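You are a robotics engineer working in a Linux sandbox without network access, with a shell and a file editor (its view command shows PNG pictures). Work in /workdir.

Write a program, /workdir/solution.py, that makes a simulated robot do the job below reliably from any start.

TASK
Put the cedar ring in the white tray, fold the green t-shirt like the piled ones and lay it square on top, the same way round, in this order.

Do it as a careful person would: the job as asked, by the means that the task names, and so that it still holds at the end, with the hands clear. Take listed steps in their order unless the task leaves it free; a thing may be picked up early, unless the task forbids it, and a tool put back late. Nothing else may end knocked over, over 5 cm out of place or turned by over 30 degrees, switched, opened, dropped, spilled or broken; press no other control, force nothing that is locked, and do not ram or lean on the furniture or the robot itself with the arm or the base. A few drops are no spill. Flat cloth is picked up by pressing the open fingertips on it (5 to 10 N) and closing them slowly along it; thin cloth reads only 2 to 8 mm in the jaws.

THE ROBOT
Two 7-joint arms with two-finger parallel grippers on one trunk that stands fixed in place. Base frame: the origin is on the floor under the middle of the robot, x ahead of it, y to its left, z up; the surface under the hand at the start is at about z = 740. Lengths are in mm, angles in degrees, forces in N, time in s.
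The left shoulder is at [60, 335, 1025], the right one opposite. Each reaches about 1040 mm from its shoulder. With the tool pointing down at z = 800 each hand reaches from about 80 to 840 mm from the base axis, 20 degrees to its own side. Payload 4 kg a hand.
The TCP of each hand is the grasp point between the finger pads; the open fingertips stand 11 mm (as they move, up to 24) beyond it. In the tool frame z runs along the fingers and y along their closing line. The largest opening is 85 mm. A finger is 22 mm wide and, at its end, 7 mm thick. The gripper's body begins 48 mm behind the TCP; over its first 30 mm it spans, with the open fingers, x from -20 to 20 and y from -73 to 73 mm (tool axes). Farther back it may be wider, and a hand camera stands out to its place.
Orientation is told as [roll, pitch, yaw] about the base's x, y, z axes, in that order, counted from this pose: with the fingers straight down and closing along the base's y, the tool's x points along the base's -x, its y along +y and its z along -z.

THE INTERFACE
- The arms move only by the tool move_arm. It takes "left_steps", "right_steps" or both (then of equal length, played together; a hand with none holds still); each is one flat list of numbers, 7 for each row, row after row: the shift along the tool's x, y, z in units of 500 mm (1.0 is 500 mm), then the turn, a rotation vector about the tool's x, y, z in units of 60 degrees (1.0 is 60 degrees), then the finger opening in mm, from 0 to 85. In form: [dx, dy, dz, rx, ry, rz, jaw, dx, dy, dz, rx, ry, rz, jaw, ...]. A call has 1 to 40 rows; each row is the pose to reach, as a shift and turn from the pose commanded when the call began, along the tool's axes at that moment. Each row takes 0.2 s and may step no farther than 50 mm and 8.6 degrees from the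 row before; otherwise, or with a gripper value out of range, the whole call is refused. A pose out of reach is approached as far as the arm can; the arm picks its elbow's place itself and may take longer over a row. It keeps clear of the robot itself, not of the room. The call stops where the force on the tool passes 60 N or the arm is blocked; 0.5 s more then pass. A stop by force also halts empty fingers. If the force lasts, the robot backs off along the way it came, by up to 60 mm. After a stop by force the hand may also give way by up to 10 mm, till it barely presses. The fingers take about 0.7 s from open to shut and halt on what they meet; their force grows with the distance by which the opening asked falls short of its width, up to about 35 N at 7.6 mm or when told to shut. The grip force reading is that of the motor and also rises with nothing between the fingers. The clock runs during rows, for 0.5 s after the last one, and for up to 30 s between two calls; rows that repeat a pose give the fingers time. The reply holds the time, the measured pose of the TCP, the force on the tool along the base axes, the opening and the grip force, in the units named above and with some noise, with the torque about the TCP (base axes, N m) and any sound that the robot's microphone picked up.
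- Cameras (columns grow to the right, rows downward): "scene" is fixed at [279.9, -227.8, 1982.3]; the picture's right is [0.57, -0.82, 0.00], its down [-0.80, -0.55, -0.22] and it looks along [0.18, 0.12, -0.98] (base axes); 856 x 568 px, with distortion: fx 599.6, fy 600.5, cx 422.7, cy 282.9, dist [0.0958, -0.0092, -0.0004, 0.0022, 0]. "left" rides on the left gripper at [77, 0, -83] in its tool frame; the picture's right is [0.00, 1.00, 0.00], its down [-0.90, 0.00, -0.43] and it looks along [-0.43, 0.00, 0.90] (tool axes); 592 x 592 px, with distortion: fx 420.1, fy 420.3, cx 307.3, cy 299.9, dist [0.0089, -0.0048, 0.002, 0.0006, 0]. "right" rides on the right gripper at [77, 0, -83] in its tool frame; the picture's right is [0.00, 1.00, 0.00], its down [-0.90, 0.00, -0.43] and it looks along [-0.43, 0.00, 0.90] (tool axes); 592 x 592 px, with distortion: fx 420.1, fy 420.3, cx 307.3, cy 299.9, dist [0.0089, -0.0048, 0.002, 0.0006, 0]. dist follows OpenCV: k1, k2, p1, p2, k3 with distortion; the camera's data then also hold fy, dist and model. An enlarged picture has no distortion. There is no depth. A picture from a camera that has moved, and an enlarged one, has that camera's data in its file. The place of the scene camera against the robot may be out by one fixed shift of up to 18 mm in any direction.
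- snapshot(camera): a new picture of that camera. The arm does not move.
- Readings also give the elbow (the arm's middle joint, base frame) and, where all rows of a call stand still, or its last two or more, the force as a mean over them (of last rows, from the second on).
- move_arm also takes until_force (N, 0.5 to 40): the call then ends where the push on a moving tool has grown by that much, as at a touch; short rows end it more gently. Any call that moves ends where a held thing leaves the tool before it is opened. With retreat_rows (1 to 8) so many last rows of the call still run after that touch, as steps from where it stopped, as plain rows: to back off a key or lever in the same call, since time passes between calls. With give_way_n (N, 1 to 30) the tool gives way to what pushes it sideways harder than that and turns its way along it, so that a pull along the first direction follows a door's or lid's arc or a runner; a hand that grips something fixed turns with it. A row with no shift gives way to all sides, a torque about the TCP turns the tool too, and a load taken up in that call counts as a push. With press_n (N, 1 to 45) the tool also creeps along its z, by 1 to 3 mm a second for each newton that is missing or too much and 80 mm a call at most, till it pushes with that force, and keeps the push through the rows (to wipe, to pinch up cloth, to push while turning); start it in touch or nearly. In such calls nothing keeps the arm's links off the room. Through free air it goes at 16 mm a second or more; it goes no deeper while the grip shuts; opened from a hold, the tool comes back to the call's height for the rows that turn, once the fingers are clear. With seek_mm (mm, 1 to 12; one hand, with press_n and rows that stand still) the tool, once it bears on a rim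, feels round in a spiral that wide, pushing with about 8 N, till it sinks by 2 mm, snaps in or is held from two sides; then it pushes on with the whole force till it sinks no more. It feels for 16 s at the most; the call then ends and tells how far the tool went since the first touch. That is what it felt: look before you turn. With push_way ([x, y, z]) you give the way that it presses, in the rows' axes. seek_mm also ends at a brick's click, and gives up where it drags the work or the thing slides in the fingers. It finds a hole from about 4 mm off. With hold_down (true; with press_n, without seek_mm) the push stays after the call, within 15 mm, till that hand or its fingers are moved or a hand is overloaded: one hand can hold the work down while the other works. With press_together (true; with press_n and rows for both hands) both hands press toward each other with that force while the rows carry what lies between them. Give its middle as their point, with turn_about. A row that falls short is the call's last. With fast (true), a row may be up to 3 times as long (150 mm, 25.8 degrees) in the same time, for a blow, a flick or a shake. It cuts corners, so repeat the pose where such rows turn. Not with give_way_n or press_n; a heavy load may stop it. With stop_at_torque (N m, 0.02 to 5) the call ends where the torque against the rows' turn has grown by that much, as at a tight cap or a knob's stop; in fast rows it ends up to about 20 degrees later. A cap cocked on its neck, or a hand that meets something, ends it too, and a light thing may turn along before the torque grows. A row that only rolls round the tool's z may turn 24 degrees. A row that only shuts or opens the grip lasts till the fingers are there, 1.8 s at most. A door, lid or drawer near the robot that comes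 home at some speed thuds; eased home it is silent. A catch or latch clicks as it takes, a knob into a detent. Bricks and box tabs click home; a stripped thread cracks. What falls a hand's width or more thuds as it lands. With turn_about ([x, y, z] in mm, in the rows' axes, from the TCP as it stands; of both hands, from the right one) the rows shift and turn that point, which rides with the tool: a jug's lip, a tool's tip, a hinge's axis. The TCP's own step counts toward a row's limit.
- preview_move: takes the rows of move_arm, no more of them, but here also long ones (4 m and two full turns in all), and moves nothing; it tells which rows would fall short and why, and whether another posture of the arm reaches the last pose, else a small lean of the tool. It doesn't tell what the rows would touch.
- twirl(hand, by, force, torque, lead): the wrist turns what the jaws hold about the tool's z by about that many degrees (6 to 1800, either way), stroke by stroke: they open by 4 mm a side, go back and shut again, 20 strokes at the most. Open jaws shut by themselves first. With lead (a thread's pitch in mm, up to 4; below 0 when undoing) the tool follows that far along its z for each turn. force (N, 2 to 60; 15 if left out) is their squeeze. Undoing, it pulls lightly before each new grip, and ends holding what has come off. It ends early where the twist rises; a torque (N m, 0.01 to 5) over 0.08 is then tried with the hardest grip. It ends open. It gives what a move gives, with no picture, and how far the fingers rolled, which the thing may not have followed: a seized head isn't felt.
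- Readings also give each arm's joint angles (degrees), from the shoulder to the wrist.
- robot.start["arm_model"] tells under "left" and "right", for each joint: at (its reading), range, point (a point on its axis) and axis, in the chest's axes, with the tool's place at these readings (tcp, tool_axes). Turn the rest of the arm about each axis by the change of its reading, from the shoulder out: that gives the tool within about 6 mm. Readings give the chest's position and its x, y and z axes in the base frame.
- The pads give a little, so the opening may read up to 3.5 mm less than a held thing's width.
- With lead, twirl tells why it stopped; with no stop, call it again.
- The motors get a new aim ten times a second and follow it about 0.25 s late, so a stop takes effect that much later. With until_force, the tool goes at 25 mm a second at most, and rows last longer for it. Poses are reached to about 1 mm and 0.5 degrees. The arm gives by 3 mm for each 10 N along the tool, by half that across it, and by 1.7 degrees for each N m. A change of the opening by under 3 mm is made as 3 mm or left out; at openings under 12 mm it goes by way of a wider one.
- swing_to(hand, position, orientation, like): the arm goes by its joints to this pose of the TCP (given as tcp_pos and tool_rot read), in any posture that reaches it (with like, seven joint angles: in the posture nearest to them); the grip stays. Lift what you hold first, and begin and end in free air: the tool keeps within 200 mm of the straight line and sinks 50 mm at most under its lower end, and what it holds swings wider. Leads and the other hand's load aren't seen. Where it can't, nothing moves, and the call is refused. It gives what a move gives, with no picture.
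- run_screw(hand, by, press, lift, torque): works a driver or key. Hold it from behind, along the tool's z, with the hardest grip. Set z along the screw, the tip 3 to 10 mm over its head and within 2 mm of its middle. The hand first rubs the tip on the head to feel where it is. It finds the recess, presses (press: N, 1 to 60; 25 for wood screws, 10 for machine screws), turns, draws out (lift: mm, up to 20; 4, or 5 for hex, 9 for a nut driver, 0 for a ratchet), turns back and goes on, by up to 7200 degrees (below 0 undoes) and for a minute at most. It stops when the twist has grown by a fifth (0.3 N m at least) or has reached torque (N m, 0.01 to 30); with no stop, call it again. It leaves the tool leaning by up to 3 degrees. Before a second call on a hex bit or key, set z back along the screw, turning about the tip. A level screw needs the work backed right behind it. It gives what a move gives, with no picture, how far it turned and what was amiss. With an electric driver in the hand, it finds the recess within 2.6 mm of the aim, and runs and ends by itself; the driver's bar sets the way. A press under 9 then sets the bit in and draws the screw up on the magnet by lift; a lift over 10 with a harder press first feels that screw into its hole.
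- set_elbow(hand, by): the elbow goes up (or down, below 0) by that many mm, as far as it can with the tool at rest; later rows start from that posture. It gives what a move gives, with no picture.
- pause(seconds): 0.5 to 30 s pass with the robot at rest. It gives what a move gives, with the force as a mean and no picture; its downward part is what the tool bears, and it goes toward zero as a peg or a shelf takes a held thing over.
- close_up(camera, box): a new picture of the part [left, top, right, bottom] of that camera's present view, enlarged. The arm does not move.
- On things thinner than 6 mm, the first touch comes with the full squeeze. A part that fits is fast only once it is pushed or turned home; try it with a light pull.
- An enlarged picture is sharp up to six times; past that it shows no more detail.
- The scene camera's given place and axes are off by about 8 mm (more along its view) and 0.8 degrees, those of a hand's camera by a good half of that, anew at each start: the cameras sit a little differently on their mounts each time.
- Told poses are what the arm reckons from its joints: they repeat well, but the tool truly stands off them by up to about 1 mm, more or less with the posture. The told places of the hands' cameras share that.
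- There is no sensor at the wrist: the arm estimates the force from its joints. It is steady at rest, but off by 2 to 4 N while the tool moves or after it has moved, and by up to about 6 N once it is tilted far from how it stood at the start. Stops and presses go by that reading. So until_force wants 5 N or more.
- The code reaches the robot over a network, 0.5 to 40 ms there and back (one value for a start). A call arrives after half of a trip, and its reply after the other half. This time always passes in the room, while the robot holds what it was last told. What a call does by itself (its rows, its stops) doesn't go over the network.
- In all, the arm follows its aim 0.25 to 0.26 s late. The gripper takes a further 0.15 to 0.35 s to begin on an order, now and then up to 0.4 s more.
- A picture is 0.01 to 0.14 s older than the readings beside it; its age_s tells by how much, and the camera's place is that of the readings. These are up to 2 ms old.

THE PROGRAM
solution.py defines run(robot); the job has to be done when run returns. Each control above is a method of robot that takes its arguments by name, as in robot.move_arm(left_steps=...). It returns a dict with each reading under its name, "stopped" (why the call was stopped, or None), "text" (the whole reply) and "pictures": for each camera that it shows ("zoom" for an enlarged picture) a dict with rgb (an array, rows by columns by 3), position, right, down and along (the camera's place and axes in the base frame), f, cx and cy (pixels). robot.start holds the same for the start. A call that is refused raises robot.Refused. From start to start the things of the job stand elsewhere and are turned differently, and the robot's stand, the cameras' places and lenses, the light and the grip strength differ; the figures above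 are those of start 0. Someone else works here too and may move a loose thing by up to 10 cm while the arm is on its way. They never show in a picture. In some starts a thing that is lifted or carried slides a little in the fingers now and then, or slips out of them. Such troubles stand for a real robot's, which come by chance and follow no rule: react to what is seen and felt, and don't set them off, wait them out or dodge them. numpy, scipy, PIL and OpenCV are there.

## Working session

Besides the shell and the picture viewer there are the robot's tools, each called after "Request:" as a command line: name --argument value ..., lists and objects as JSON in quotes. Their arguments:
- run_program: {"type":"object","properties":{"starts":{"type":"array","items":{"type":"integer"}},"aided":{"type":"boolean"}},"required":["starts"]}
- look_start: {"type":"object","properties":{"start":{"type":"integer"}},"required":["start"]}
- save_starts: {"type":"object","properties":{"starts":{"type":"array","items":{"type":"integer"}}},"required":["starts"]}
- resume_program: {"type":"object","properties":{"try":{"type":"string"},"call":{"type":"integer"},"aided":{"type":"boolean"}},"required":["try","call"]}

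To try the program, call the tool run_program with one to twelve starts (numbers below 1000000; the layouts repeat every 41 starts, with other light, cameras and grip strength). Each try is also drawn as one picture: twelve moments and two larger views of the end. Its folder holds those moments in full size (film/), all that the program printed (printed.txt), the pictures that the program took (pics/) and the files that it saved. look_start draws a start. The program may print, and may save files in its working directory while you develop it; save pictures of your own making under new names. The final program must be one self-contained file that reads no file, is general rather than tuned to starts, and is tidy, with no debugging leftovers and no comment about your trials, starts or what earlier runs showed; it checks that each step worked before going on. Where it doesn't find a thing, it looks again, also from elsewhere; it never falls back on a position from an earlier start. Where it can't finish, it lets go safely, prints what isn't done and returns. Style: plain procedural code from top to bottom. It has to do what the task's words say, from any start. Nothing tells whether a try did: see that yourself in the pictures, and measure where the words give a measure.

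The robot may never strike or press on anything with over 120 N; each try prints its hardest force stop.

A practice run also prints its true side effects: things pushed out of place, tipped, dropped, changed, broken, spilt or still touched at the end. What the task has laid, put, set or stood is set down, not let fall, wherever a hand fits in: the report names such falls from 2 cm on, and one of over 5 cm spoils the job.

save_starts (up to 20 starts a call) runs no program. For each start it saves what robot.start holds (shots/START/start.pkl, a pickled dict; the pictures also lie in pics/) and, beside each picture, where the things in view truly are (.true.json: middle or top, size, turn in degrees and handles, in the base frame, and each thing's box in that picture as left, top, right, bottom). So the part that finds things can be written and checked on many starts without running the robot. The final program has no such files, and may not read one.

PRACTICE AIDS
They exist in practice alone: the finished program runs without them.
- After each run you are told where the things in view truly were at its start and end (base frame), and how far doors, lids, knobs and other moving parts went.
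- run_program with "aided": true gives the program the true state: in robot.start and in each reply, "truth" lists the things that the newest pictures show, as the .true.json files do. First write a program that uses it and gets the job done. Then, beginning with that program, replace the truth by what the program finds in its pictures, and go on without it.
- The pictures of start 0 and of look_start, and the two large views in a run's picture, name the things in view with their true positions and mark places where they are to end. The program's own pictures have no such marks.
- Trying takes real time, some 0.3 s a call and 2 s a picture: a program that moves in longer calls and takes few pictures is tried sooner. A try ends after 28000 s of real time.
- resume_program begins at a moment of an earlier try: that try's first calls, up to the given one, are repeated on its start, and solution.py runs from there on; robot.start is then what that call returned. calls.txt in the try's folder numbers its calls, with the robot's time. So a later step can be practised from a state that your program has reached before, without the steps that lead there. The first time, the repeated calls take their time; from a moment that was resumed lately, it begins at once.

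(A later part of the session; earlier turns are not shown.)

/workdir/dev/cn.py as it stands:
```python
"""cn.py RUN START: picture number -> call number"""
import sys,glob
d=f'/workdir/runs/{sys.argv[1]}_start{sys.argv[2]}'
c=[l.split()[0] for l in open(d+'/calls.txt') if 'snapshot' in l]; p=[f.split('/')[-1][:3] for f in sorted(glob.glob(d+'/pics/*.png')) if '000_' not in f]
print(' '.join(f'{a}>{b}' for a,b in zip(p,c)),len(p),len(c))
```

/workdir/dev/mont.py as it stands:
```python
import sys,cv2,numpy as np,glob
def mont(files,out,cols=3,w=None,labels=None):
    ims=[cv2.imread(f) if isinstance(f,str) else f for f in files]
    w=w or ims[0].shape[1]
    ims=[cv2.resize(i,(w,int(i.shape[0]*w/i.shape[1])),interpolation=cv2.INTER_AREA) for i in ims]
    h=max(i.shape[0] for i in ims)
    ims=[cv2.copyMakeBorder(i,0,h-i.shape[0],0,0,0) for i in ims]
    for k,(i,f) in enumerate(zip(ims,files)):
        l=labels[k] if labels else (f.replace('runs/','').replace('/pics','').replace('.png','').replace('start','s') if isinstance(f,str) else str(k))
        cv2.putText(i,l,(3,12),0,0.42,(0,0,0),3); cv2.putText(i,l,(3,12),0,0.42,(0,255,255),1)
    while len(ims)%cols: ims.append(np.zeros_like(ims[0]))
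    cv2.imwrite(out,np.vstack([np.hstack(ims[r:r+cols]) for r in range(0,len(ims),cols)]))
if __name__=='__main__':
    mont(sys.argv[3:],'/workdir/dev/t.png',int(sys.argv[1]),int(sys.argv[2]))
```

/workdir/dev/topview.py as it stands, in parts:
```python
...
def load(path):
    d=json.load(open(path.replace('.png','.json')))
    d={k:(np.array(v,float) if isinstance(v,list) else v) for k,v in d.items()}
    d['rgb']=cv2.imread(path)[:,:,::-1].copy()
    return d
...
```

View /workdir/runs/044_start511/film.png

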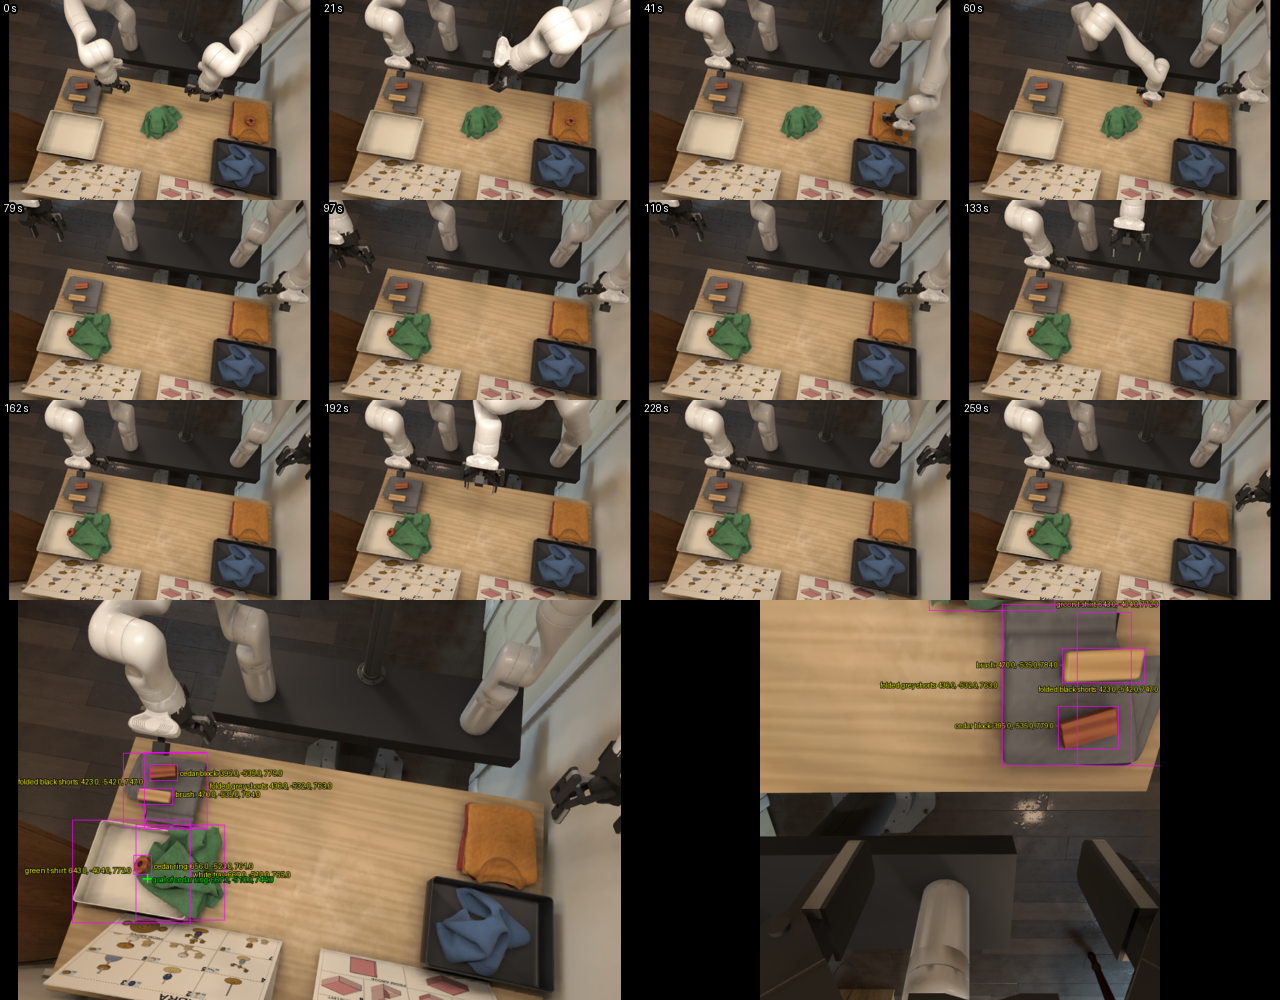

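```bash
cd /workdir; cat dev/src/1_arm.py
```

```text
"""Puts the cedar ring in the white tray, folds the green t-shirt and lays it on the pile.

Lengths are in mm and angles in degrees, in the base frame. The pose of a hand is
[x, y, z of the shut fingertips, yaw, lean along x, lean along y, opening].
"""
import re

import cv2
import numpy as np
from scipy.ndimage import uniform_filter1d
from scipy.spatial import cKDTree
from scipy.spatial.distance import cdist
from scipy.spatial.transform import Rotation as Rot

HANDS = ("left", "right")
SIDE = {"left": 1.0, "right": -1.0}
DOWN = np.diag([-1.0, 1.0, -1.0])
UPPER_ARM, FOREARM, HAND_LENGTH, FINGER, REACH = 420.8, 314.4, 333.5, 24.0, 712.0
CAMERA_PLACE, CAMERA_TILT = np.array([77.0, 0.0, -83.0 - FINGER]), 25.4
TABLE, VIEW_HEIGHT = 740.0, 615.0
RING_WIDTH, RING_HEIGHT = 48.0, 16.0
MOST_STEPS = 60

# One half of the flat shirt, from the hem round the sleeve to the collar: [along, across].
HALF_SHIRT = np.array([[0, 158], [248, 160], [245, 200], [315, 238], [395, 137], [430, 60], [438, 52], [427, 30]], float)
SHIRT = np.vstack([HALF_SHIRT, HALF_SHIRT[::-1] * [1, -1]])
HEM_WIDTH, NECK_ASIDE = 2 * SHIRT[0, 1], 2.0

# How far each hand strokes over its shoulder of the shirt after the last fold.
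STROKE = {"left": 79.0, "right": 65.0}

# What is known at the moment: the robot, its last reply, the hands' poses and what has been seen.
S = {}


class Trouble(Exception):
    """A step did not go as planned."""


# ---------------------------------------------------------------- geometry

def length(v):
    return float(np.linalg.norm(v))


def unit(v):
    return np.asarray(v, float) / (length(v) + 1e-9)


def heading(v):
    return np.degrees(np.arctan2(v[1], v[0]))


def way(angle):
    return np.array([np.cos(np.radians(angle)), np.sin(np.radians(angle))])


def frame(angle):
    return np.array([way(angle), way(angle + 90)])


def wrap(angle, period=360.0):
    return (angle + period / 2) % period - period / 2


def arccos(value):
    return np.degrees(np.arccos(np.clip(value, -1, 1)))


def tool_axes(yaw, lean):
    tilt = cv2.Rodrigues(np.radians([lean[1], -lean[0], 0.0]))[0]
    return tilt @ cv2.Rodrigues(np.radians([0.0, 0.0, yaw]))[0] @ DOWN


def axes(pose):
    return tool_axes(pose[3], pose[4:6])


def tcp(pose):
    return pose[:3] - FINGER * axes(pose)[:, 2]


def drawn_back(jaw):
    """How far the open fingertips stand behind the shut ones."""
    return 13.0 * (jaw / 85.0) ** 2


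# ---------------------------------------------------------------- reach of the arms

def shoulder(hand):
    return np.array([60.0, 335.0 * SIDE[hand], 1025.0])


def bearing(hand, xy):
    return heading(xy[:2] - shoulder(hand)[:2])


def posture(hand, pose):
    """Bearing, shoulder, elbow and wrist angles of the elbow-up arm, and the wrist's distance."""
    along = axes(pose)[:, 2]
    d = pose[:3] - HAND_LENGTH * along - shoulder(hand)
    span = min(length(d), UPPER_ARM + FOREARM - 1)
    elbow = 180 - arccos((UPPER_ARM ** 2 + FOREARM ** 2 - span ** 2) / (2 * UPPER_ARM * FOREARM))
    upper = arccos(unit(d)[2]) - arccos((UPPER_ARM ** 2 + span ** 2 - FOREARM ** 2) / (2 * UPPER_ARM * span))
    rise, run_out = way(upper + elbow)
    return heading(d), upper, elbow, arccos(np.r_[run_out * unit(d[:2]), rise] @ along), length(d)


def overreach(hand, pose):
    """1 where the pose is too far for the arm, -1 where it is too near, else 0."""
    *_, wrist, far = posture(hand, pose)
    return 1 if far > REACH or wrist > 110 else -1 if far < 262 else 0


def reachable(hand, pose):
    """The pose, leaned from or toward the shoulder as far as the arm needs."""
    pose = np.array(pose, float)
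    stretched = way(bearing(hand, pose)) * arccos(unit(shoulder(hand) - pose[:3])[2])
    for _ in range(120):
        excess = overreach(hand, pose)
        if not excess or length(stretched - pose[4:6]) < 1:
            break
        pose[4:6] += excess * unit(stretched - pose[4:6])
    return pose


def elbow_place(hand, pose):
    out, upper, *_ = posture(hand, pose)
    return shoulder(hand) + UPPER_ARM * np.r_[way(upper)[1] * way(out), way(upper)[0]]


def arm_line(hand, pose):
    """Points along the middle of the arm, from the shoulder to the gripper."""
    along = axes(pose)[:, 2]
    joints = [shoulder(hand), elbow_place(hand, pose), pose[:3] - HAND_LENGTH * along, pose[:3] - 94 * along]
    return np.vstack([np.linspace(a, b, 12) for a, b in zip(joints, joints[1:])])


def clearance(poses):
    return cdist(*[arm_line(h, poses[h]) for h in HANDS]).min() if len(poses) == 2 else np.inf


def feasible(poses):
    """The poses within reach, with the wrists leaned apart where the arms come close."""
    poses = {h: reachable(h, q) for h, q in poses.items()}
    for _ in range(20):
        if clearance(poses) > 125:
            break
        poses = {h: reachable(h, q - [0, 0, 0, 0, 0, 1.5 * SIDE[h], 0]) for h, q in poses.items()}
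    return poses


def grip_pose(hand, point, closing, camera_out=0.0):
    """A pose with both fingertips level, closing along that heading or as near to it as the reach allows.

    The camera stands away from the shoulder, or about camera_out degrees further round to the hand's own side.
    """
    out = bearing(hand, point)
    liked = out + 180 + SIDE[hand] * camera_out
    wanted = liked + wrap(closing + 90 - liked, 180)
    for share in np.linspace(0, 1, 7):
        yaw = wanted + share * wrap(out - wanted, 180)
        for lean in np.arange(0, 26 + 30 * share, 2.0):
            pose = np.r_[point, yaw, lean * way(out + wrap(yaw - out, 180)), 0.0]
            if overreach(hand, pose) <= 0:
                return pose
    raise Trouble(f"the {hand} hand does not reach the place")


def level_pair(points, yaw):
    """Poses on the table with level fingertips, leaned as little as the reach and the other arm allow."""
    choices = [[q for q in (np.r_[points[h], TABLE, yaw, -lean * way(yaw), 0.0] for lean in range(-12, 52, 3)) if not overreach(h, q)] for h in HANDS]
    pairs = [dict(left=left, right=right) for left in choices[0] for right in choices[1]]
    if not pairs:
        raise Trouble("the hands do not reach the cloth")
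    return max(pairs, key=lambda poses: (min(clearance(poses), 127), -sum(length(q[4:6]) for q in poses.values())))


# ---------------------------------------------------------------- moving

def note(reply, hands):
    """Keeps the reply, and takes these hands' poses from its readings."""
    S["reply"] = reply
    for h in hands:
        R = Rot.from_euler("xyz", reply[h + "_tool_rot"], degrees=True).as_matrix() @ DOWN
        lean = unit(R[:2, 2]) * arccos(-R[2, 2])
        yaw = -heading((tool_axes(0.0, lean).T @ R)[:2, 0])
        S[h] = np.r_[reply[h + "_tcp_pos"] + FINGER * R[:, 2], S[h][3] + wrap(yaw - S[h][3]), lean, S[h][6]]


def opening(hand):
    return S["reply"][hand + "_opening"]


def row(hand, pose):
    R = axes(S[hand])
    turn = Rot.from_matrix(R.T @ axes(pose)).as_rotvec(degrees=True)
    return np.r_[R.T @ (tcp(pose) - tcp(S[hand])) / 500.0, turn / 60.0, pose[6]].tolist()


def between(now, aim, step, least=1):
    """Poses from now to aim for the hands together, each within one row of the one before."""
    shift = max(length(aim[h][:3] - now[h][:3]) for h in aim)
    turn = max(length(aim[h][3:6] - now[h][3:6]) for h in aim)
    n = max(least, int(np.ceil(max(shift / step, turn / 8.0) - 1e-6)))
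    return [{h: np.r_[(now[h] + (aim[h] - now[h]) * k / n)[:6], aim[h][6]] for h in aim} for k in range(1, n + 1)]


def go(*legs, step=45.0, pressing=False, **options):
    """Moves along the legs and tells whether a touch that was asked for ended the move.

    A leg is {hand: {p, by, yaw, lean or jaw: value}}, with its own "step" or least "rows" if wanted.
    """
    hands = [h for h in HANDS if any(h in leg for leg in legs)]
    path = [{h: S[h] for h in hands}]
    for leg in legs:
        aim = {h: path[-1][h].copy() for h in hands}
        for h in hands:
            change = leg.get(h, {})
            for key, part in (("p", slice(0, 3)), ("yaw", 3), ("lean", slice(4, 6)), ("jaw", 6)):
                aim[h][part] = change.get(key, aim[h][part])
            aim[h][:3] += change.get("by", 0.0)
        for poses in between(path[-1], aim, leg.get("step", step), leg.get("rows", 1)):
            path += between(path[-1], feasible(poses), 46.0)
    path = path[1:]
    while path:
        path[:1] = between({h: S[h] for h in hands}, path[0], 47.0)
        part = path[:40]
        reply = S["robot"].move_arm(**{h + "_steps": [v for poses in part for v in row(h, poses[h])] for h in hands}, **options)
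        gaps = [max(length(reply[h + "_tcp_pos"] - tcp(poses[h])) for h in hands) for poses in part]
        short = [int(re.search(r"\d+", reply[key])[0]) for key in reply if "out of reach" in key]
        done = min(short) if short and gaps[-1] > 15 else len(part)
        fault = reply["stopped"] or ("a pose is out of reach" if short and gaps[done - 1] > 15 else None)
        log("reach", [(key, reply[key]) for key in reply if "out of reach" in key]) if short else None
        S.update(part[done - 1])
        note(reply, hands if fault or not pressing else ())
        if fault and "as much as was asked" in fault:
            return True
        if fault:
            log("!!", fault, [reply[h + "_joint angles"] for h in HANDS], {h: S[h].round().tolist() for h in hands})
            raise Trouble(fault)
        path = path[done:]
    return False


def each(hands, **change):
    return {h: change for h in hands}


def still(hands, rows=2):
    return {**each(hands), "rows": rows}


def at(pose, up=0.0, jaw=None):
    return dict(p=pose[:3] + [0, 0, up], yaw=pose[3], lean=pose[4:6], jaw=pose[6] if jaw is None else jaw)


def swing(hand, pose):
    """Goes to the pose by the joints, with the elbow up."""
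    out, upper, elbow, wrist, _ = posture(hand, pose)
    like = np.array([-SIDE[hand] * out, upper, 0.0, elbow, 0.0, wrist, SIDE[hand] * (180 + out - pose[3])])
    angles = Rot.from_matrix(axes(pose) @ DOWN.T).as_euler("xyz", degrees=True)
    reply = S["robot"].swing_to(hand=hand, position=tcp(pose).tolist(), orientation=angles.tolist(), like=like.tolist())
    S[hand] = np.r_[pose[:6], S[hand][6]]
    note(reply, [hand])
    log("swing", hand, reply[hand + "_joint angles"])


def rest_pose(hand):
    return np.array([400.0, 380.0 * SIDE[hand], TABLE + 316, 180.0, 0.0, 0.0, 85.0])


def untwist():
    """Brings an elbow that has drifted sideways back up."""
    for h in HANDS:
        if length(S["reply"][h + "_elbow"] - elbow_place(h, S[h])) > 80:
            swing(h, S[h])


def pinch(poses, jaw, press=8.0, least=1.2):
    """Presses the open fingertips on the cloth and shuts them on at least that thickness; wider after setbacks."""
    jaw += 6 * min(S["setbacks"], 3)
    sink, S["pinched"] = dict.fromkeys(poses, 0.0), poses

    def leg(gap, up):
        return {h: at(q, up + abs(axes(q)[2, :2]) @ [4, gap / 2] - drawn_back(gap) - sink[h], gap) for h, q in poses.items()}

    go(leg(jaw, 130), leg(jaw, 25), still(poses))
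    free = {h: S["reply"][h + "_force"][2] for h in poses}
    go({**leg(jaw, 10), "step": 15}, {**leg(jaw, 0), "step": 5}, still(poses), pressing=True)
    brief("touch", poses)
    for h in poses:
        sink[h] = np.clip(0.4 * (press + free[h] - S["reply"][h + "_force"][2]), -3.0, 4.0)
    go(leg(jaw, 0), leg(0.45 * jaw, 0), leg(0, 0), still(poses, 1), pressing=True)
    brief("shut %s" % np.round(list(sink.values()), 1), poses)
    check_hold(poses, least)


def check_hold(hands, least=1.2):
    if any(opening(h) < least for h in hands):
        raise Trouble("the cloth is not in the fingers")


def let_go(hands, jaw=30.0, *ways_out):
    go({**each(hands, jaw=jaw), "rows": 2}, *[{**each(hands, by=by), "step": 15} for by in (*ways_out, [0, 0, 30])], each(hands, by=[0, 0, 100]))


def holds(hand):
    return S[hand][6] == 0 and opening(hand) > 1.2


def back_off(hands=HANDS):
    """Opens these hands and lifts them clear."""
    for _ in range(3):
        try:
            go({**{h: dict(jaw=min(max(opening(h), S[h][6]) + 28, 85)) for h in hands}, "rows": 2},
               {h: dict(p=np.r_[S[h][:2], max(S[h][2], TABLE + 200)]) for h in hands}, step=25)
            return
        except Trouble as trouble:
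            print("Setback:", trouble)


def feel(hand, pose, jaw, above, below):
    """Lowers the open fingertips through the pose till they touch, and gives the height of what they met."""
    go({hand: at(pose, above, jaw)}, still([hand]))
    if not go({hand: at(pose, -below, jaw)}, step=5, until_force=6):
        raise Trouble("nothing is felt under the hand")
    return S[hand][2] + drawn_back(jaw)
```

```bash
cd /workdir; cat dev/src/2_see.py
```

```text
# ---------------------------------------------------------------- seeing

def project(picture, points):
    d = points - picture["position"]
    x, y = (d @ picture[axis] / (d @ picture["along"]) for axis in ("right", "down"))
    k1, k2, p1, p2, k3 = picture.get("dist", np.zeros(5))
    r2 = x * x + y * y
    gain = 1 + r2 * (k1 + r2 * (k2 + r2 * k3))
    column = picture["cx"] + picture["f"] * (x * gain + 2 * p1 * x * y + p2 * (r2 + 2 * x * x))
    line = picture["cy"] + picture.get("fy", picture["f"]) * (y * gain + 2 * p2 * x * y + p1 * (r2 + 2 * y * y))
    return column.astype(np.float32), line.astype(np.float32)


def top_view(picture, z):
    """The picture laid on the level plane at height z: each pixel's place, and its colour against the table's.

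    Brightness, red over green and green over blue are logarithms, so the light and the camera's cast drop out.
    A burnt pixel may be redder and yellower than it shows. Each camera's first picture tells the table's colour.
    """
    ticks = np.linspace(-0.8, 0.8, 600) * (picture["position"][2] - z)
    places = np.dstack(np.meshgrid(ticks, ticks, indexing="ij")) + picture["position"][:2]
    pixels = project(picture, np.dstack([places, np.full(places.shape[:2], z)]))
    rgb = cv2.GaussianBlur(cv2.remap(picture["rgb"], *pixels, cv2.INTER_LINEAR).astype(np.float32), (0, 0), 1.0)
    rim = (np.minimum(*pixels) < 5) | (np.maximum(*pixels) > len(picture["rgb"]) - 6)
    logs, burnt = np.log(rgb + 4), np.clip((rgb[..., 0] - 244) / 8, 0, 1)
    colours = np.dstack([logs.mean(2), -np.diff(logs, axis=2)])
    key = picture["camera"] + " wood"
    if key not in S:
        ahead = (abs(places - [560, 0]) < [160, 220]).all(2) & ~rim & (colours[..., 1] > -0.12)
        light, red, yellow = (colours - np.median(colours[ahead], axis=0)).transpose(2, 0, 1)
        S[key] = np.median(colours[(burnt < 1) & (light > -0.3) & (red > -0.04) & (abs(yellow) < 0.06)], axis=0)
    light, red, yellow = (colours - S[key]).transpose(2, 0, 1)
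    redder, yellower = red + 0.14 * burnt, yellow + 0.06 * burnt
    return dict(places=places, pixel=ticks[1] - ticks[0], light=light, rim=rim,
                wood=(red < 0.07) & ((red > -0.07) | (burnt > 0)) & (yellow < 0.09) & (yellower > -0.09) & (light > -0.55),
                green=((redder < -0.27) & (yellow > -0.2)) | ((redder < 0.08) & (yellow > 0.3)),
                print=(yellow > 0.2) & (red > -0.3) & (red < 0.12),
                orange=(yellow > 0.3) & (redder > 0.12) & (red < 0.2 + 0.4 * yellow),
                cedar=(redder > 0.22) & (yellow < 0.9 * redder) & (red < 0.62),
                white=(red < -0.05) & (redder > -0.25) & (yellower < -0.08) & (light > -0.15))


def outlines(view, colour, least):
    """The outlines of the patches of that colour that are wider than least and wholly in view, the largest first."""
    size = max(1, round(least / view["pixel"] / 2)) * 2 + 1
    mask = cv2.morphologyEx(view[colour].astype(np.uint8), cv2.MORPH_OPEN, cv2.getStructuringElement(cv2.MORPH_ELLIPSE, (size, size)))
    found = sorted(cv2.findContours(mask, cv2.RETR_EXTERNAL, cv2.CHAIN_APPROX_NONE)[0], key=cv2.contourArea, reverse=True)
    return [view["places"][c[:, 0, 1], c[:, 0, 0]] for c in found if len(c) > 20 and not view["rim"][c[:, 0, 1], c[:, 0, 0]].any()]


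def area(outline):
    return cv2.contourArea(outline.astype(np.float32))


def centroid(outline):
    m = cv2.moments(outline.astype(np.float32))
    return np.array([m["m10"], m["m01"]]) / m["m00"]


def rectangle(outline):
    """Middle, size and angle of the least rectangle round the outline; its first side is the one nearest to x."""
    angle = wrap(cv2.minAreaRect(outline.astype(np.float32))[2], 90)
    own = outline @ frame(angle).T
    return (own.min(0) + own.max(0)) / 2 @ frame(angle), np.ptp(own, axis=0), angle


def resample(outline, step):
    closed = np.vstack([outline, outline[:1]])
    run_length = np.r_[0, np.cumsum(np.linalg.norm(np.diff(closed, axis=0), axis=1))]
    return np.column_stack([np.interp(np.arange(0, run_length[-1], step), run_length, v) for v in closed.T])


def snapshot(hand):
    """A picture from that hand, with the camera's place corrected by what is known of its error."""
    reply = S["robot"].snapshot(camera=hand)
    log_truth(reply)
    picture = dict(reply["pictures"][hand], camera=hand)
    error = S.get(hand + " error", np.zeros(2)) * (0.5 + 0.5 * (picture["position"][2] - TABLE) / VIEW_HEIGHT)
    picture["position"] = picture["position"] - error @ [picture["right"], picture["down"]]
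    return picture


def look_down(hand, xy, yaw=180.0):
    """A picture from straight above xy, with the other hand out of the way."""
    lean = -CAMERA_TILT * way(yaw)
    place = np.r_[xy, TABLE + VIEW_HEIGHT] - tool_axes(yaw, lean) @ CAMERA_PLACE
    go({h: dict(p=place, yaw=yaw, lean=lean, jaw=85) if h == hand else at(rest_pose(h)) for h in HANDS})
    untwist()
    return snapshot(hand)


def shirt_in(picture, z=TABLE + 4):
    found = [o for o in outlines(top_view(picture, z), "green", 4) if area(o) > 8000]
    return resample(found[0], 2.0) if found else None


def ring_in(picture):
    """The middle of the ring's underside; its height follows from how large the ring looks."""
    view, eye = top_view(picture, TABLE), picture["position"]
    for outline in outlines(view, "cedar", 6):
        narrow, wide = sorted(cv2.minAreaRect(outline.astype(np.float32))[1])
        middle = centroid(outline)
        top = eye[2] + (TABLE - eye[2]) * RING_WIDTH / narrow
        round_enough = wide < 1.3 * narrow and 0.7 < area(outline) / (narrow * wide) < 0.86
        if round_enough and abs(top - TABLE) < 130 and S["front"] < middle[0] < S["back"]:
            z = np.clip(top, TABLE + RING_HEIGHT, TABLE + 80) - RING_HEIGHT / 2
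            return eye + (np.r_[middle, TABLE] - eye) * (eye[2] - z) / (eye[2] - TABLE) - [0, 0, RING_HEIGHT / 2]
    return None


def tray_in(picture):
    view = top_view(picture, TABLE + 30)
    view["white"] &= (view["places"][..., 0] > S["front"]) & (view["places"][..., 0] < S["back"])
    for outline in outlines(view, "white", 60):
        middle, size, angle = rectangle(outline)
        if size.min() > 150 and size.max() < 350 and area(outline) > 0.8 * size.prod():
            return dict(middle=middle, size=size, angle=angle)
    return None


def pile_in(picture):
    """The top shirt of the pile; its angle is the heading of the end where the collar's seams show."""
    view = top_view(picture, S["pile top"])
    for outline in outlines(view, "orange", 10):
        middle, size, angle = rectangle(outline)
        if size.min() > 150 and size.max() < 300 and area(outline) > 0.85 * size.prod():
            own = (view["places"] - middle) @ frame(angle).T / size
            seams = abs(view["light"] - cv2.GaussianBlur(view["light"], (0, 0), 3.0))
            ends = [seams[(abs(own[..., 0] - end) < 0.13) & (abs(own[..., 1]) < 0.3)].mean() for end in (0.3, -0.3)]
            log("pile", middle, size, angle, np.array(ends) * 1000)
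            return dict(middle=middle, size=size, angle=angle + 180 * np.argmax(ends))
    return None


def free_run(ticks, share, start):
    """The ends of the stretch round start in which the share of free table stays high."""
    blocked = np.r_[ticks[0], ticks[share < 0.75], ticks[-1]]
    return blocked[blocked < start].max(), blocked[blocked > start].min()


def measure_table(picture, heap):
    """Finds the front, the back and the middle line of the free part of the table round the heap."""
    view = top_view(picture, TABLE)
    x, y = view["places"][:, 0, 0], view["places"][0, :, 1]
    free = view["wood"] | (np.linalg.norm(view["places"] - centroid(heap), axis=2) < np.ptp(heap, axis=0).max() * 0.7)
    middle = centroid(heap)
    S["front"], S["back"] = free_run(x, free[:, abs(y - middle[1]) < 200].mean(1), middle[0])
    S["middle"] = np.mean(free_run(y, free[(x > middle[0]) & (x < S["back"])].mean(0), middle[1]))
    log("table", S["front"], S["back"], S["middle"])


def camera_error(pictures):
    """The camera's sideways error, from two pictures of the shirt that it took at one place, turned differently."""
    seen = [shirt_in(p) for p in pictures]
    if any(outline is None for outline in seen):
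        return None
    turned = [np.array([p["right"], p["down"]]).T[:2] for p in pictures]
    return np.linalg.solve(turned[0] - turned[1], centroid(seen[0]) - centroid(seen[1]))


def print_in(picture, outline, z):
    """The middle of the shirt's print and how round it lies (1 where it is smooth), if it shows."""
    view = top_view(picture, z)
    spots = [p for p in view["places"][view["print"]] if cv2.pointPolygonTest(outline.astype(np.float32), tuple(p), True) > 8]
    if len(spots) * view["pixel"] ** 2 < 300:
        return None, 0.0
    narrow, wide = np.sqrt(np.linalg.eigvalsh(np.cov(np.transpose(spots))))
    return np.mean(spots, axis=0), narrow / wide


def see_shirt():
    """The shirt's outline and the middle of its print."""
    for aside in (0, 300, -300):
        picture = look_down("left" if aside >= 0 else "right", [S["front"] + 150, S["middle"] + aside])
        outline = shirt_in(picture)
        if outline is not None:
            return outline, print_in(picture, outline, TABLE + 4)[0]
    raise Trouble("the shirt is not in sight")


def fit(model, outline, headings):
    """Lays the model on the outline, starting from each heading; gives the least mean gap, its origin and its heading."""
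    model, tree, results = resample(model, 6.0), cKDTree(outline), []
    for angle in headings:
        origin = outline.mean(0) - model.mean(0) @ frame(angle)
        for k in range(30):
            gaps, nearest = tree.query(model @ frame(angle) + origin)
            weights = 1 / (1 + (gaps / max(4.0, 40.0 - 2 * k)) ** 2)
            own, seen = np.average(model, 0, weights), np.average(outline[nearest], 0, weights)
            H = ((model - own) * weights[:, None]).T @ (outline[nearest] - seen)
            angle = heading([H[0, 0] + H[1, 1], H[0, 1] - H[1, 0]])
            origin = seen - own @ frame(angle)
        gaps = np.minimum(cdist(model @ frame(angle) + origin, outline), 25)
        results.append(((gaps.min(0).mean() + gaps.min(1).mean()) / 2, origin, angle % 360))
    return min(results, key=lambda result: result[0])


def half_width():
    """How far from the shirt's middle line its sides are folded."""
    return S["packet"][1] / 2 - 1


def fit_folded(outline):
    """The best fit of a shirt that has its collar toward the robot and none, one or both of its sides folded in."""
    limits = ((np.inf, np.inf), (np.inf, half_width()), (half_width(), half_width()))
    models = [np.clip(resample(SHIRT, 2.0), [0, -right], [np.inf, left]) for right, left in limits]
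    return min((fit(model, outline, [180]) for model in models), key=lambda result: result[0])


def corners(outline):
    """Indices of the places where the outline turns sharply outward."""
    before, after = outline - np.roll(outline, 15, axis=0), np.roll(outline, -15, axis=0) - outline
    turn = wrap(heading(after.T) - heading(before.T)) * np.sign(cv2.contourArea(outline.astype(np.float32), True))
    return [i for i in np.flatnonzero(turn > 40) if turn[i] >= np.take(turn, range(i - 14, i + 15), mode="wrap").max()]


def bulk(outline):
    """The places that lie deepest inside the outline."""
    low = outline.min(0) - 10
    inside = cv2.fillPoly(np.zeros(np.int32(np.ptp(outline, axis=0))[::-1] + 20, np.uint8), [np.int32(outline - low)], 1)
    depth = cv2.distanceTransform(inside, cv2.DIST_L2, 5).T
    return np.argwhere(depth > 0.8 * depth.max()) + low


def loose_end(outline):
    """The part of the outline that stands out farthest from the bulk of the heap."""
    return outline[uniform_filter1d(cKDTree(bulk(outline)).query(outline)[0], 35, mode="wrap").argmax()]


def hem_of(outline):
    """The two ends of the best straight edge that is as long as the hem and has the sides running off squarely."""
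    best, points = None, corners(outline)
    for i in points:
        for j in points:
            edge = np.take(outline, range(i, i + (j - i) % len(outline) + 1), axis=0, mode="wrap")
            width = length(edge[-1] - edge[0])
            if not 250 < width < 345 or 2.0 * len(edge) > 1.25 * width:
                continue
            bow = abs((edge - edge[0]) @ way(heading(edge[-1] - edge[0]) + 90)).max()
            sides = [outline[(i - 45) % len(outline)] - edge[0], outline[(j + 45) % len(outline)] - edge[-1]]
            skew = [abs(side @ unit(edge[-1] - edge[0])) + 90 - length(side) for side in sides]
            cost = bow + 0.5 * abs(width - HEM_WIDTH) + 0.5 * min(skew) + 0.2 * max(skew)
            log("hem?", edge[0], edge[-1], width, bow, np.array(skew), cost)
            if cost < 50 and (best is None or cost < best[0]):
                best = cost, edge[0], edge[-1]
    return best and best[1:]


def cuff_of(own, side):
    """The tip of the sleeve on that side, in the flat shirt's own axes."""
    upper = own[own[:, 0] > 230]
    return upper[np.argmax(upper @ [0.2, side])]


def edge_at(own, axis, place, sign, band=8.0):
    """The outermost reach of the outline along one axis, at a place on the other."""
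    off = abs(own[:, 1 - axis] - place)
    return sign * np.max(sign * own[off < off.min() + band, axis])


def is_packet(outline, mark, slack):
    """Whether the shirt lies as a neat oblong of the pile's size, with its chest up and its collar away from the robot."""
    middle, size, angle = rectangle(outline)
    own = (outline - middle) @ frame(angle).T
    bulges = [size[k] / 2 - np.median([side * edge_at(own, k, t * size[1 - k], side, 3) for t in np.linspace(-0.4, 0.4, 17)])
              for k in (0, 1) for side in (1, -1)]
    if mark is None or max(abs(size - S["packet"])) > 18 + slack or max(bulges) > 15 + slack or area(outline) < (0.85 - slack / 200) * size.prod():
        return False
    along, across = frame(angle) @ (mark - middle)
    return along < -15 and abs(across) < 20 and abs(angle) < 25
```

```bash
cd /workdir/dev; python cn.py 044 511 | head -20; P=../runs/044_start511/pics; python mont.py 4 400 $P/012_left.png $P/015_right.png $P/017_left.png $P/021_left.png $P/031_left.png $P/034_right.png $P/038_right.png $P/049_right.png
```

```text
006>4 009>6 011>8 012>9 015>11 017>13 021>16 031>24 034>26 038>29 049>37 051>39 055>42 059>45 062>47 064>49 067>51 070>54 073>56 075>58 078>60 080>62 082>64 085>66 088>69 090>71 093>73 096>76 099>78 101>80 103>82 107>85 109>87 111>89 114>91 116>93 118>95 121>97 124>100 126>102 129>104 132>107 134>109 137>111 139>113 142>116 144>118 147>120 149>122 151>124 153>126 155>128 159>131 161>133 163>135 167>138 169>140 171>142 173>144 176>147 178>149 181>151 183>153 185>155 187>157 190>159 66 66
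```

View /workdir/dev/t.png

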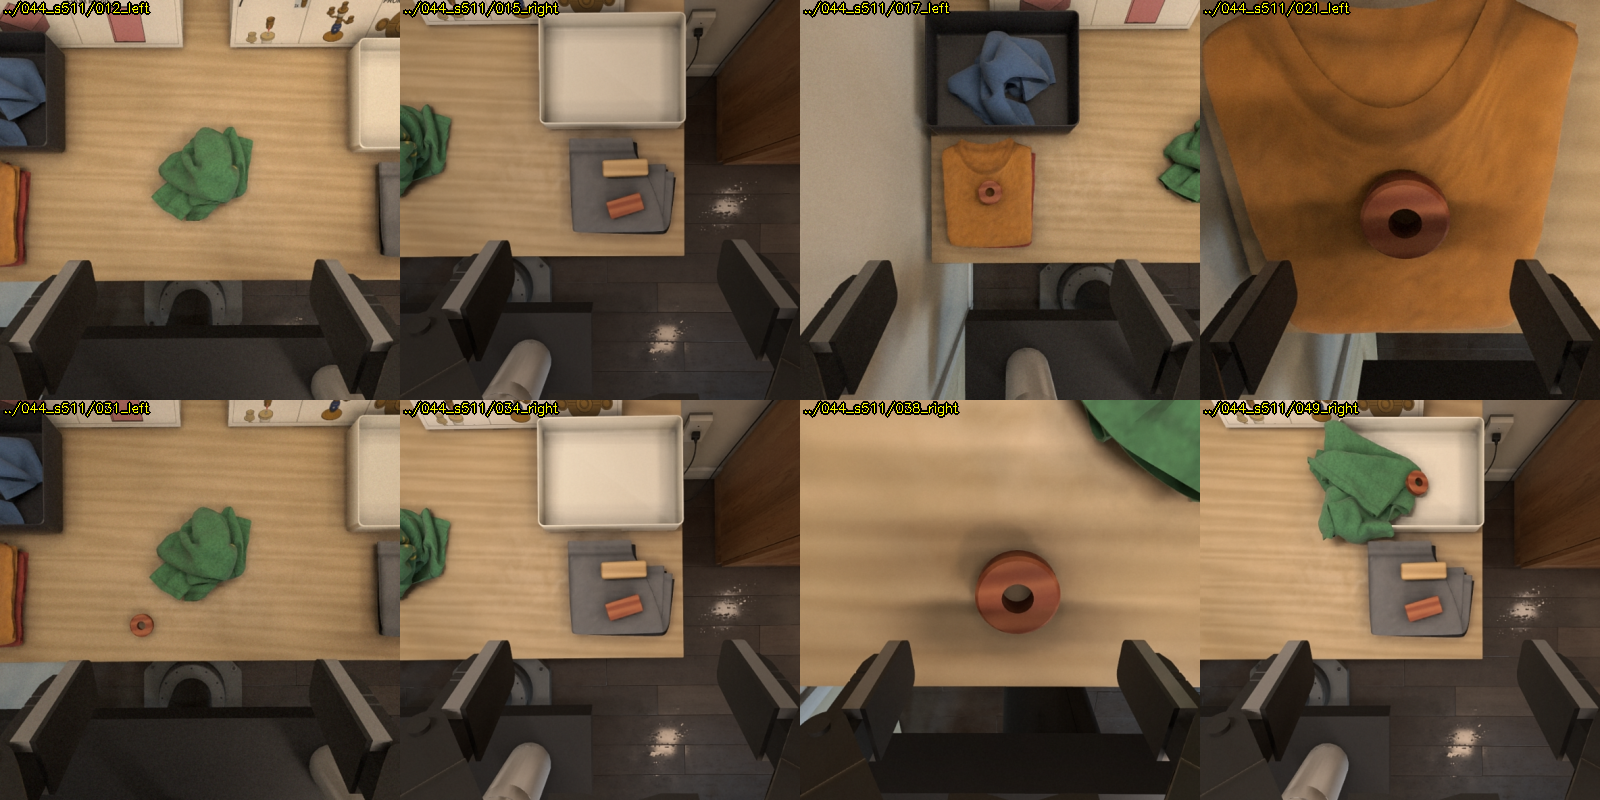

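```bash
cd /workdir/dev; cat data.py; python - <<'E'
import json,glob
seen=set()
for f in sorted(glob.glob('../shots/*/pics/*scene.true.json')):
    d=json.load(open(f))
    things=d if isinstance(d,list) else d.get('things',d)
    for t in things:
        if 'green t' in t['name']:
            k=json.dumps({a:b for a,b in t.items() if a not in('box','name')})
            if k not in seen:
                seen.add(k); print(f.split('/')[2],k[:200])
E
```

```text
import glob,json,sys,numpy as np,cv2,importlib.util
sys.path.insert(0,'/workdir/dev')
from topview import load
def module(*files):
    import types
    M=types.ModuleType('sol'); exec(compile(''.join(open('/workdir/'+f).read() for f in files),'sol','exec'),M.__dict__); M.log=lambda *a:None; return M
def things(s): return {t['name']:t for t in json.load(open(f'/workdir/shots/{s if s<40 else 27}/pics/000_scene.true.json'))['things']}
def offset(s): return np.array(things(s)['tee tray']['top'])-[717,-460,744]
def pics(run,s): return [load(f) for f in sorted(glob.glob(f'/workdir/runs/{run}_start{s}/pics/*.png')) if '000_' not in f]
def starts(run): return sorted(int(d.split('start')[-1]) for d in glob.glob(f'/workdir/runs/{run}_start*'))
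0 {"centre": [562.0, -64.0, 772.0], "corners": [[663.0, -116.0, 744.0], [514.0, 53.0, 748.0], [464.0, -20.0, 742.0], [633.0, -164.0, 744.0]], "top_z": 851.0, "own_corners": [[641.0, -60.0, 741.0], [569.
1 {"centre": [568.0, 4.0, 772.0], "corners": [[666.0, -40.0, 742.0], [497.0, 104.0, 744.0], [467.0, 55.0, 744.0], [616.0, -113.0, 748.0]], "top_z": 851.0, "own_corners": [[489.0, -1.0, 741.0], [561.0, 8
10 {"centre": [612.0, 86.0, 772.0], "corners": [[713.0, 35.0, 744.0], [564.0, 203.0, 748.0], [514.0, 130.0, 742.0], [683.0, -14.0, 744.0]], "top_z": 851.0, "own_corners": [[691.0, 90.0, 741.0], [619.0, 8
11 {"centre": [518.0, 54.0, 772.0], "corners": [[616.0, 10.0, 742.0], [447.0, 154.0, 744.0], [417.0, 105.0, 744.0], [566.0, -63.0, 748.0]], "top_z": 851.0, "own_corners": [[439.0, 49.0, 741.0], [511.0, 5
12 {"centre": [568.0, 54.0, 772.0], "corners": [[666.0, 10.0, 742.0], [497.0, 154.0, 744.0], [467.0, 105.0, 744.0], [616.0, -63.0, 748.0]], "top_z": 851.0, "own_corners": [[489.0, 49.0, 741.0], [561.0, 5
13 {"centre": [568.0, 4.0, 772.0], "corners": [[666.0, -40.0, 742.0], [497.0, 104.0, 744.0], [467.0, 55.0, 744.0], [616.0, -113.0, 748.0]], "top_z": 851.0, "own_corners": [[489.0, 0.0, 741.0], [561.0, 9.
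14 {"centre": [612.0, -14.0, 772.0], "corners": [[713.0, -66.0, 744.0], [564.0, 103.0, 748.0], [514.0, 30.0, 742.0], [683.0, -114.0, 744.0]], "top_z": 851.0, "own_corners": [[691.0, -10.0, 741.0], [619.0
15 {"centre": [518.0, 4.0, 772.0], "corners": [[616.0, -40.0, 742.0], [447.0, 104.0, 744.0], [417.0, 55.0, 744.0], [566.0, -113.0, 748.0]], "top_z": 851.0, "own_corners": [[439.0, -1.0, 741.0], [511.0, 8
16 {"centre": [462.0, 86.0, 772.0], "corners": [[563.0, 34.0, 744.0], [414.0, 203.0, 748.0], [364.0, 130.0, 742.0], [533.0, -14.0, 744.0]], "top_z": 851.0, "own_corners": [[541.0, 90.0, 741.0], [469.0, 8
17 {"centre": [462.0, 136.0, 772.0], "corners": [[563.0, 85.0, 744.0], [414.0, 253.0, 748.0], [364.0, 180.0, 742.0], [533.0, 36.0, 744.0]], "top_z": 851.0, "own_corners": [[541.0, 140.0, 741.0], [469.0, 
18 {"centre": [562.0, 86.0, 772.0], "corners": [[663.0, 35.0, 744.0], [514.0, 203.0, 748.0], [464.0, 130.0, 742.0], [633.0, -14.0, 744.0]], "top_z": 851.0, "own_corners": [[641.0, 90.0, 741.0], [569.0, 8
19 {"centre": [512.0, -64.0, 772.0], "corners": [[613.0, -116.0, 744.0], [464.0, 53.0, 748.0], [414.0, -20.0, 742.0], [583.0, -164.0, 744.0]], "top_z": 851.0, "own_corners": [[591.0, -60.0, 741.0], [519.
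20 {"centre": [512.0, 136.0, 772.0], "corners": [[613.0, 84.0, 744.0], [464.0, 253.0, 748.0], [414.0, 180.0, 742.0], [583.0, 36.0, 744.0]], "top_z": 851.0, "own_corners": [[591.0, 140.0, 741.0], [519.0, 
21 {"centre": [612.0, 136.0, 772.0], "corners": [[713.0, 84.0, 744.0], [564.0, 253.0, 748.0], [514.0, 180.0, 742.0], [683.0, 36.0, 744.0]], "top_z": 851.0, "own_corners": [[691.0, 140.0, 741.0], [619.0, 
22 {"centre": [612.0, 36.0, 772.0], "corners": [[713.0, -16.0, 744.0], [564.0, 153.0, 748.0], [514.0, 80.0, 742.0], [683.0, -64.0, 744.0]], "top_z": 851.0, "own_corners": [[691.0, 40.0, 741.0], [619.0, 3
23 {"centre": [618.0, 104.0, 772.0], "corners": [[716.0, 60.0, 742.0], [547.0, 204.0, 744.0], [517.0, 155.0, 744.0], [666.0, -13.0, 748.0]], "top_z": 851.0, "own_corners": [[539.0, 99.0, 741.0], [611.0, 
24 {"centre": [518.0, 54.0, 772.0], "corners": [[616.0, 10.0, 742.0], [447.0, 154.0, 744.0], [417.0, 105.0, 744.0], [566.0, -63.0, 748.0]], "top_z": 851.0, "own_corners": [[439.0, 50.0, 741.0], [511.0, 5
25 {"centre": [562.0, 36.0, 772.0], "corners": [[663.0, -16.0, 744.0], [514.0, 153.0, 748.0], [464.0, 80.0, 742.0], [633.0, -64.0, 744.0]], "top_z": 851.0, "own_corners": [[641.0, 40.0, 741.0], [569.0, 3
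26 {"centre": [562.0, -14.0, 772.0], "corners": [[663.0, -66.0, 744.0], [514.0, 103.0, 748.0], [464.0, 30.0, 742.0], [633.0, -114.0, 744.0]], "top_z": 851.0, "own_corners": [[641.0, -10.0, 741.0], [569.0
28 {"centre": [618.0, 54.0, 772.0], "corners": [[716.0, 10.0, 742.0], [547.0, 154.0, 744.0], [517.0, 105.0, 744.0], [666.0, -63.0, 748.0]], "top_z": 851.0, "own_corners": [[539.0, 49.0, 741.0], [611.0, 5
29 {"centre": [612.0, 86.0, 772.0], "corners": [[713.0, 34.0, 744.0], [564.0, 203.0, 748.0], [514.0, 130.0, 742.0], [683.0, -14.0, 744.0]], "top_z": 851.0, "own_corners": [[691.0, 90.0, 741.0], [619.0, 8
3 {"centre": [468.0, 104.0, 772.0], "corners": [[566.0, 60.0, 742.0], [397.0, 204.0, 744.0], [367.0, 155.0, 744.0], [516.0, -13.0, 748.0]], "top_z": 851.0, "own_corners": [[389.0, 100.0, 741.0], [461.0,
30 {"centre": [512.0, 36.0, 772.0], "corners": [[613.0, -16.0, 744.0], [464.0, 153.0, 748.0], [414.0, 80.0, 742.0], [583.0, -64.0, 744.0]], "top_z": 851.0, "own_corners": [[591.0, 40.0, 741.0], [519.0, 3
33 {"centre": [618.0, 4.0, 772.0], "corners": [[716.0, -40.0, 742.0], [547.0, 104.0, 744.0], [517.0, 55.0, 744.0], [666.0, -113.0, 748.0]], "top_z": 851.0, "own_corners": [[539.0, -1.0, 741.0], [611.0, 8
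4 {"centre": [468.0, 154.0, 772.0], "corners": [[566.0, 110.0, 742.0], [397.0, 254.0, 744.0], [367.0, 205.0, 744.0], [516.0, 37.0, 748.0]], "top_z": 851.0, "own_corners": [[389.0, 150.0, 741.0], [461.0,
415 {"centre": [568.0, 104.0, 772.0], "corners": [[666.0, 60.0, 742.0], [497.0, 204.0, 744.0], [467.0, 155.0, 744.0], [616.0, -13.0, 748.0]], "top_z": 851.0, "own_corners": [[489.0, 99.0, 741.0], [561.0, 
416 {"centre": [518.0, -46.0, 772.0], "corners": [[616.0, -90.0, 742.0], [447.0, 54.0, 744.0], [417.0, 5.0, 744.0], [566.0, -163.0, 748.0]], "top_z": 851.0, "own_corners": [[439.0, -51.0, 741.0], [511.0, 
425 {"centre": [518.0, 4.0, 772.0], "corners": [[616.0, -40.0, 742.0], [447.0, 104.0, 744.0], [417.0, 55.0, 744.0], [566.0, -113.0, 748.0]], "top_z": 851.0, "own_corners": [[439.0, 0.0, 741.0], [511.0, 9.
426 {"centre": [462.0, 86.0, 772.0], "corners": [[563.0, 35.0, 744.0], [414.0, 203.0, 748.0], [364.0, 130.0, 742.0], [533.0, -14.0, 744.0]], "top_z": 851.0, "own_corners": [[541.0, 90.0, 741.0], [469.0, 8
427 {"centre": [462.0, 136.0, 772.0], "corners": [[563.0, 84.0, 744.0], [414.0, 253.0, 748.0], [364.0, 180.0, 742.0], [533.0, 36.0, 744.0]], "top_z": 851.0, "own_corners": [[541.0, 140.0, 741.0], [469.0, 
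428 {"centre": [562.0, 86.0, 772.0], "corners": [[663.0, 34.0, 744.0], [514.0, 203.0, 748.0], [464.0, 130.0, 742.0], [633.0, -14.0, 744.0]], "top_z": 851.0, "own_corners": [[641.0, 90.0, 741.0], [569.0, 8
```

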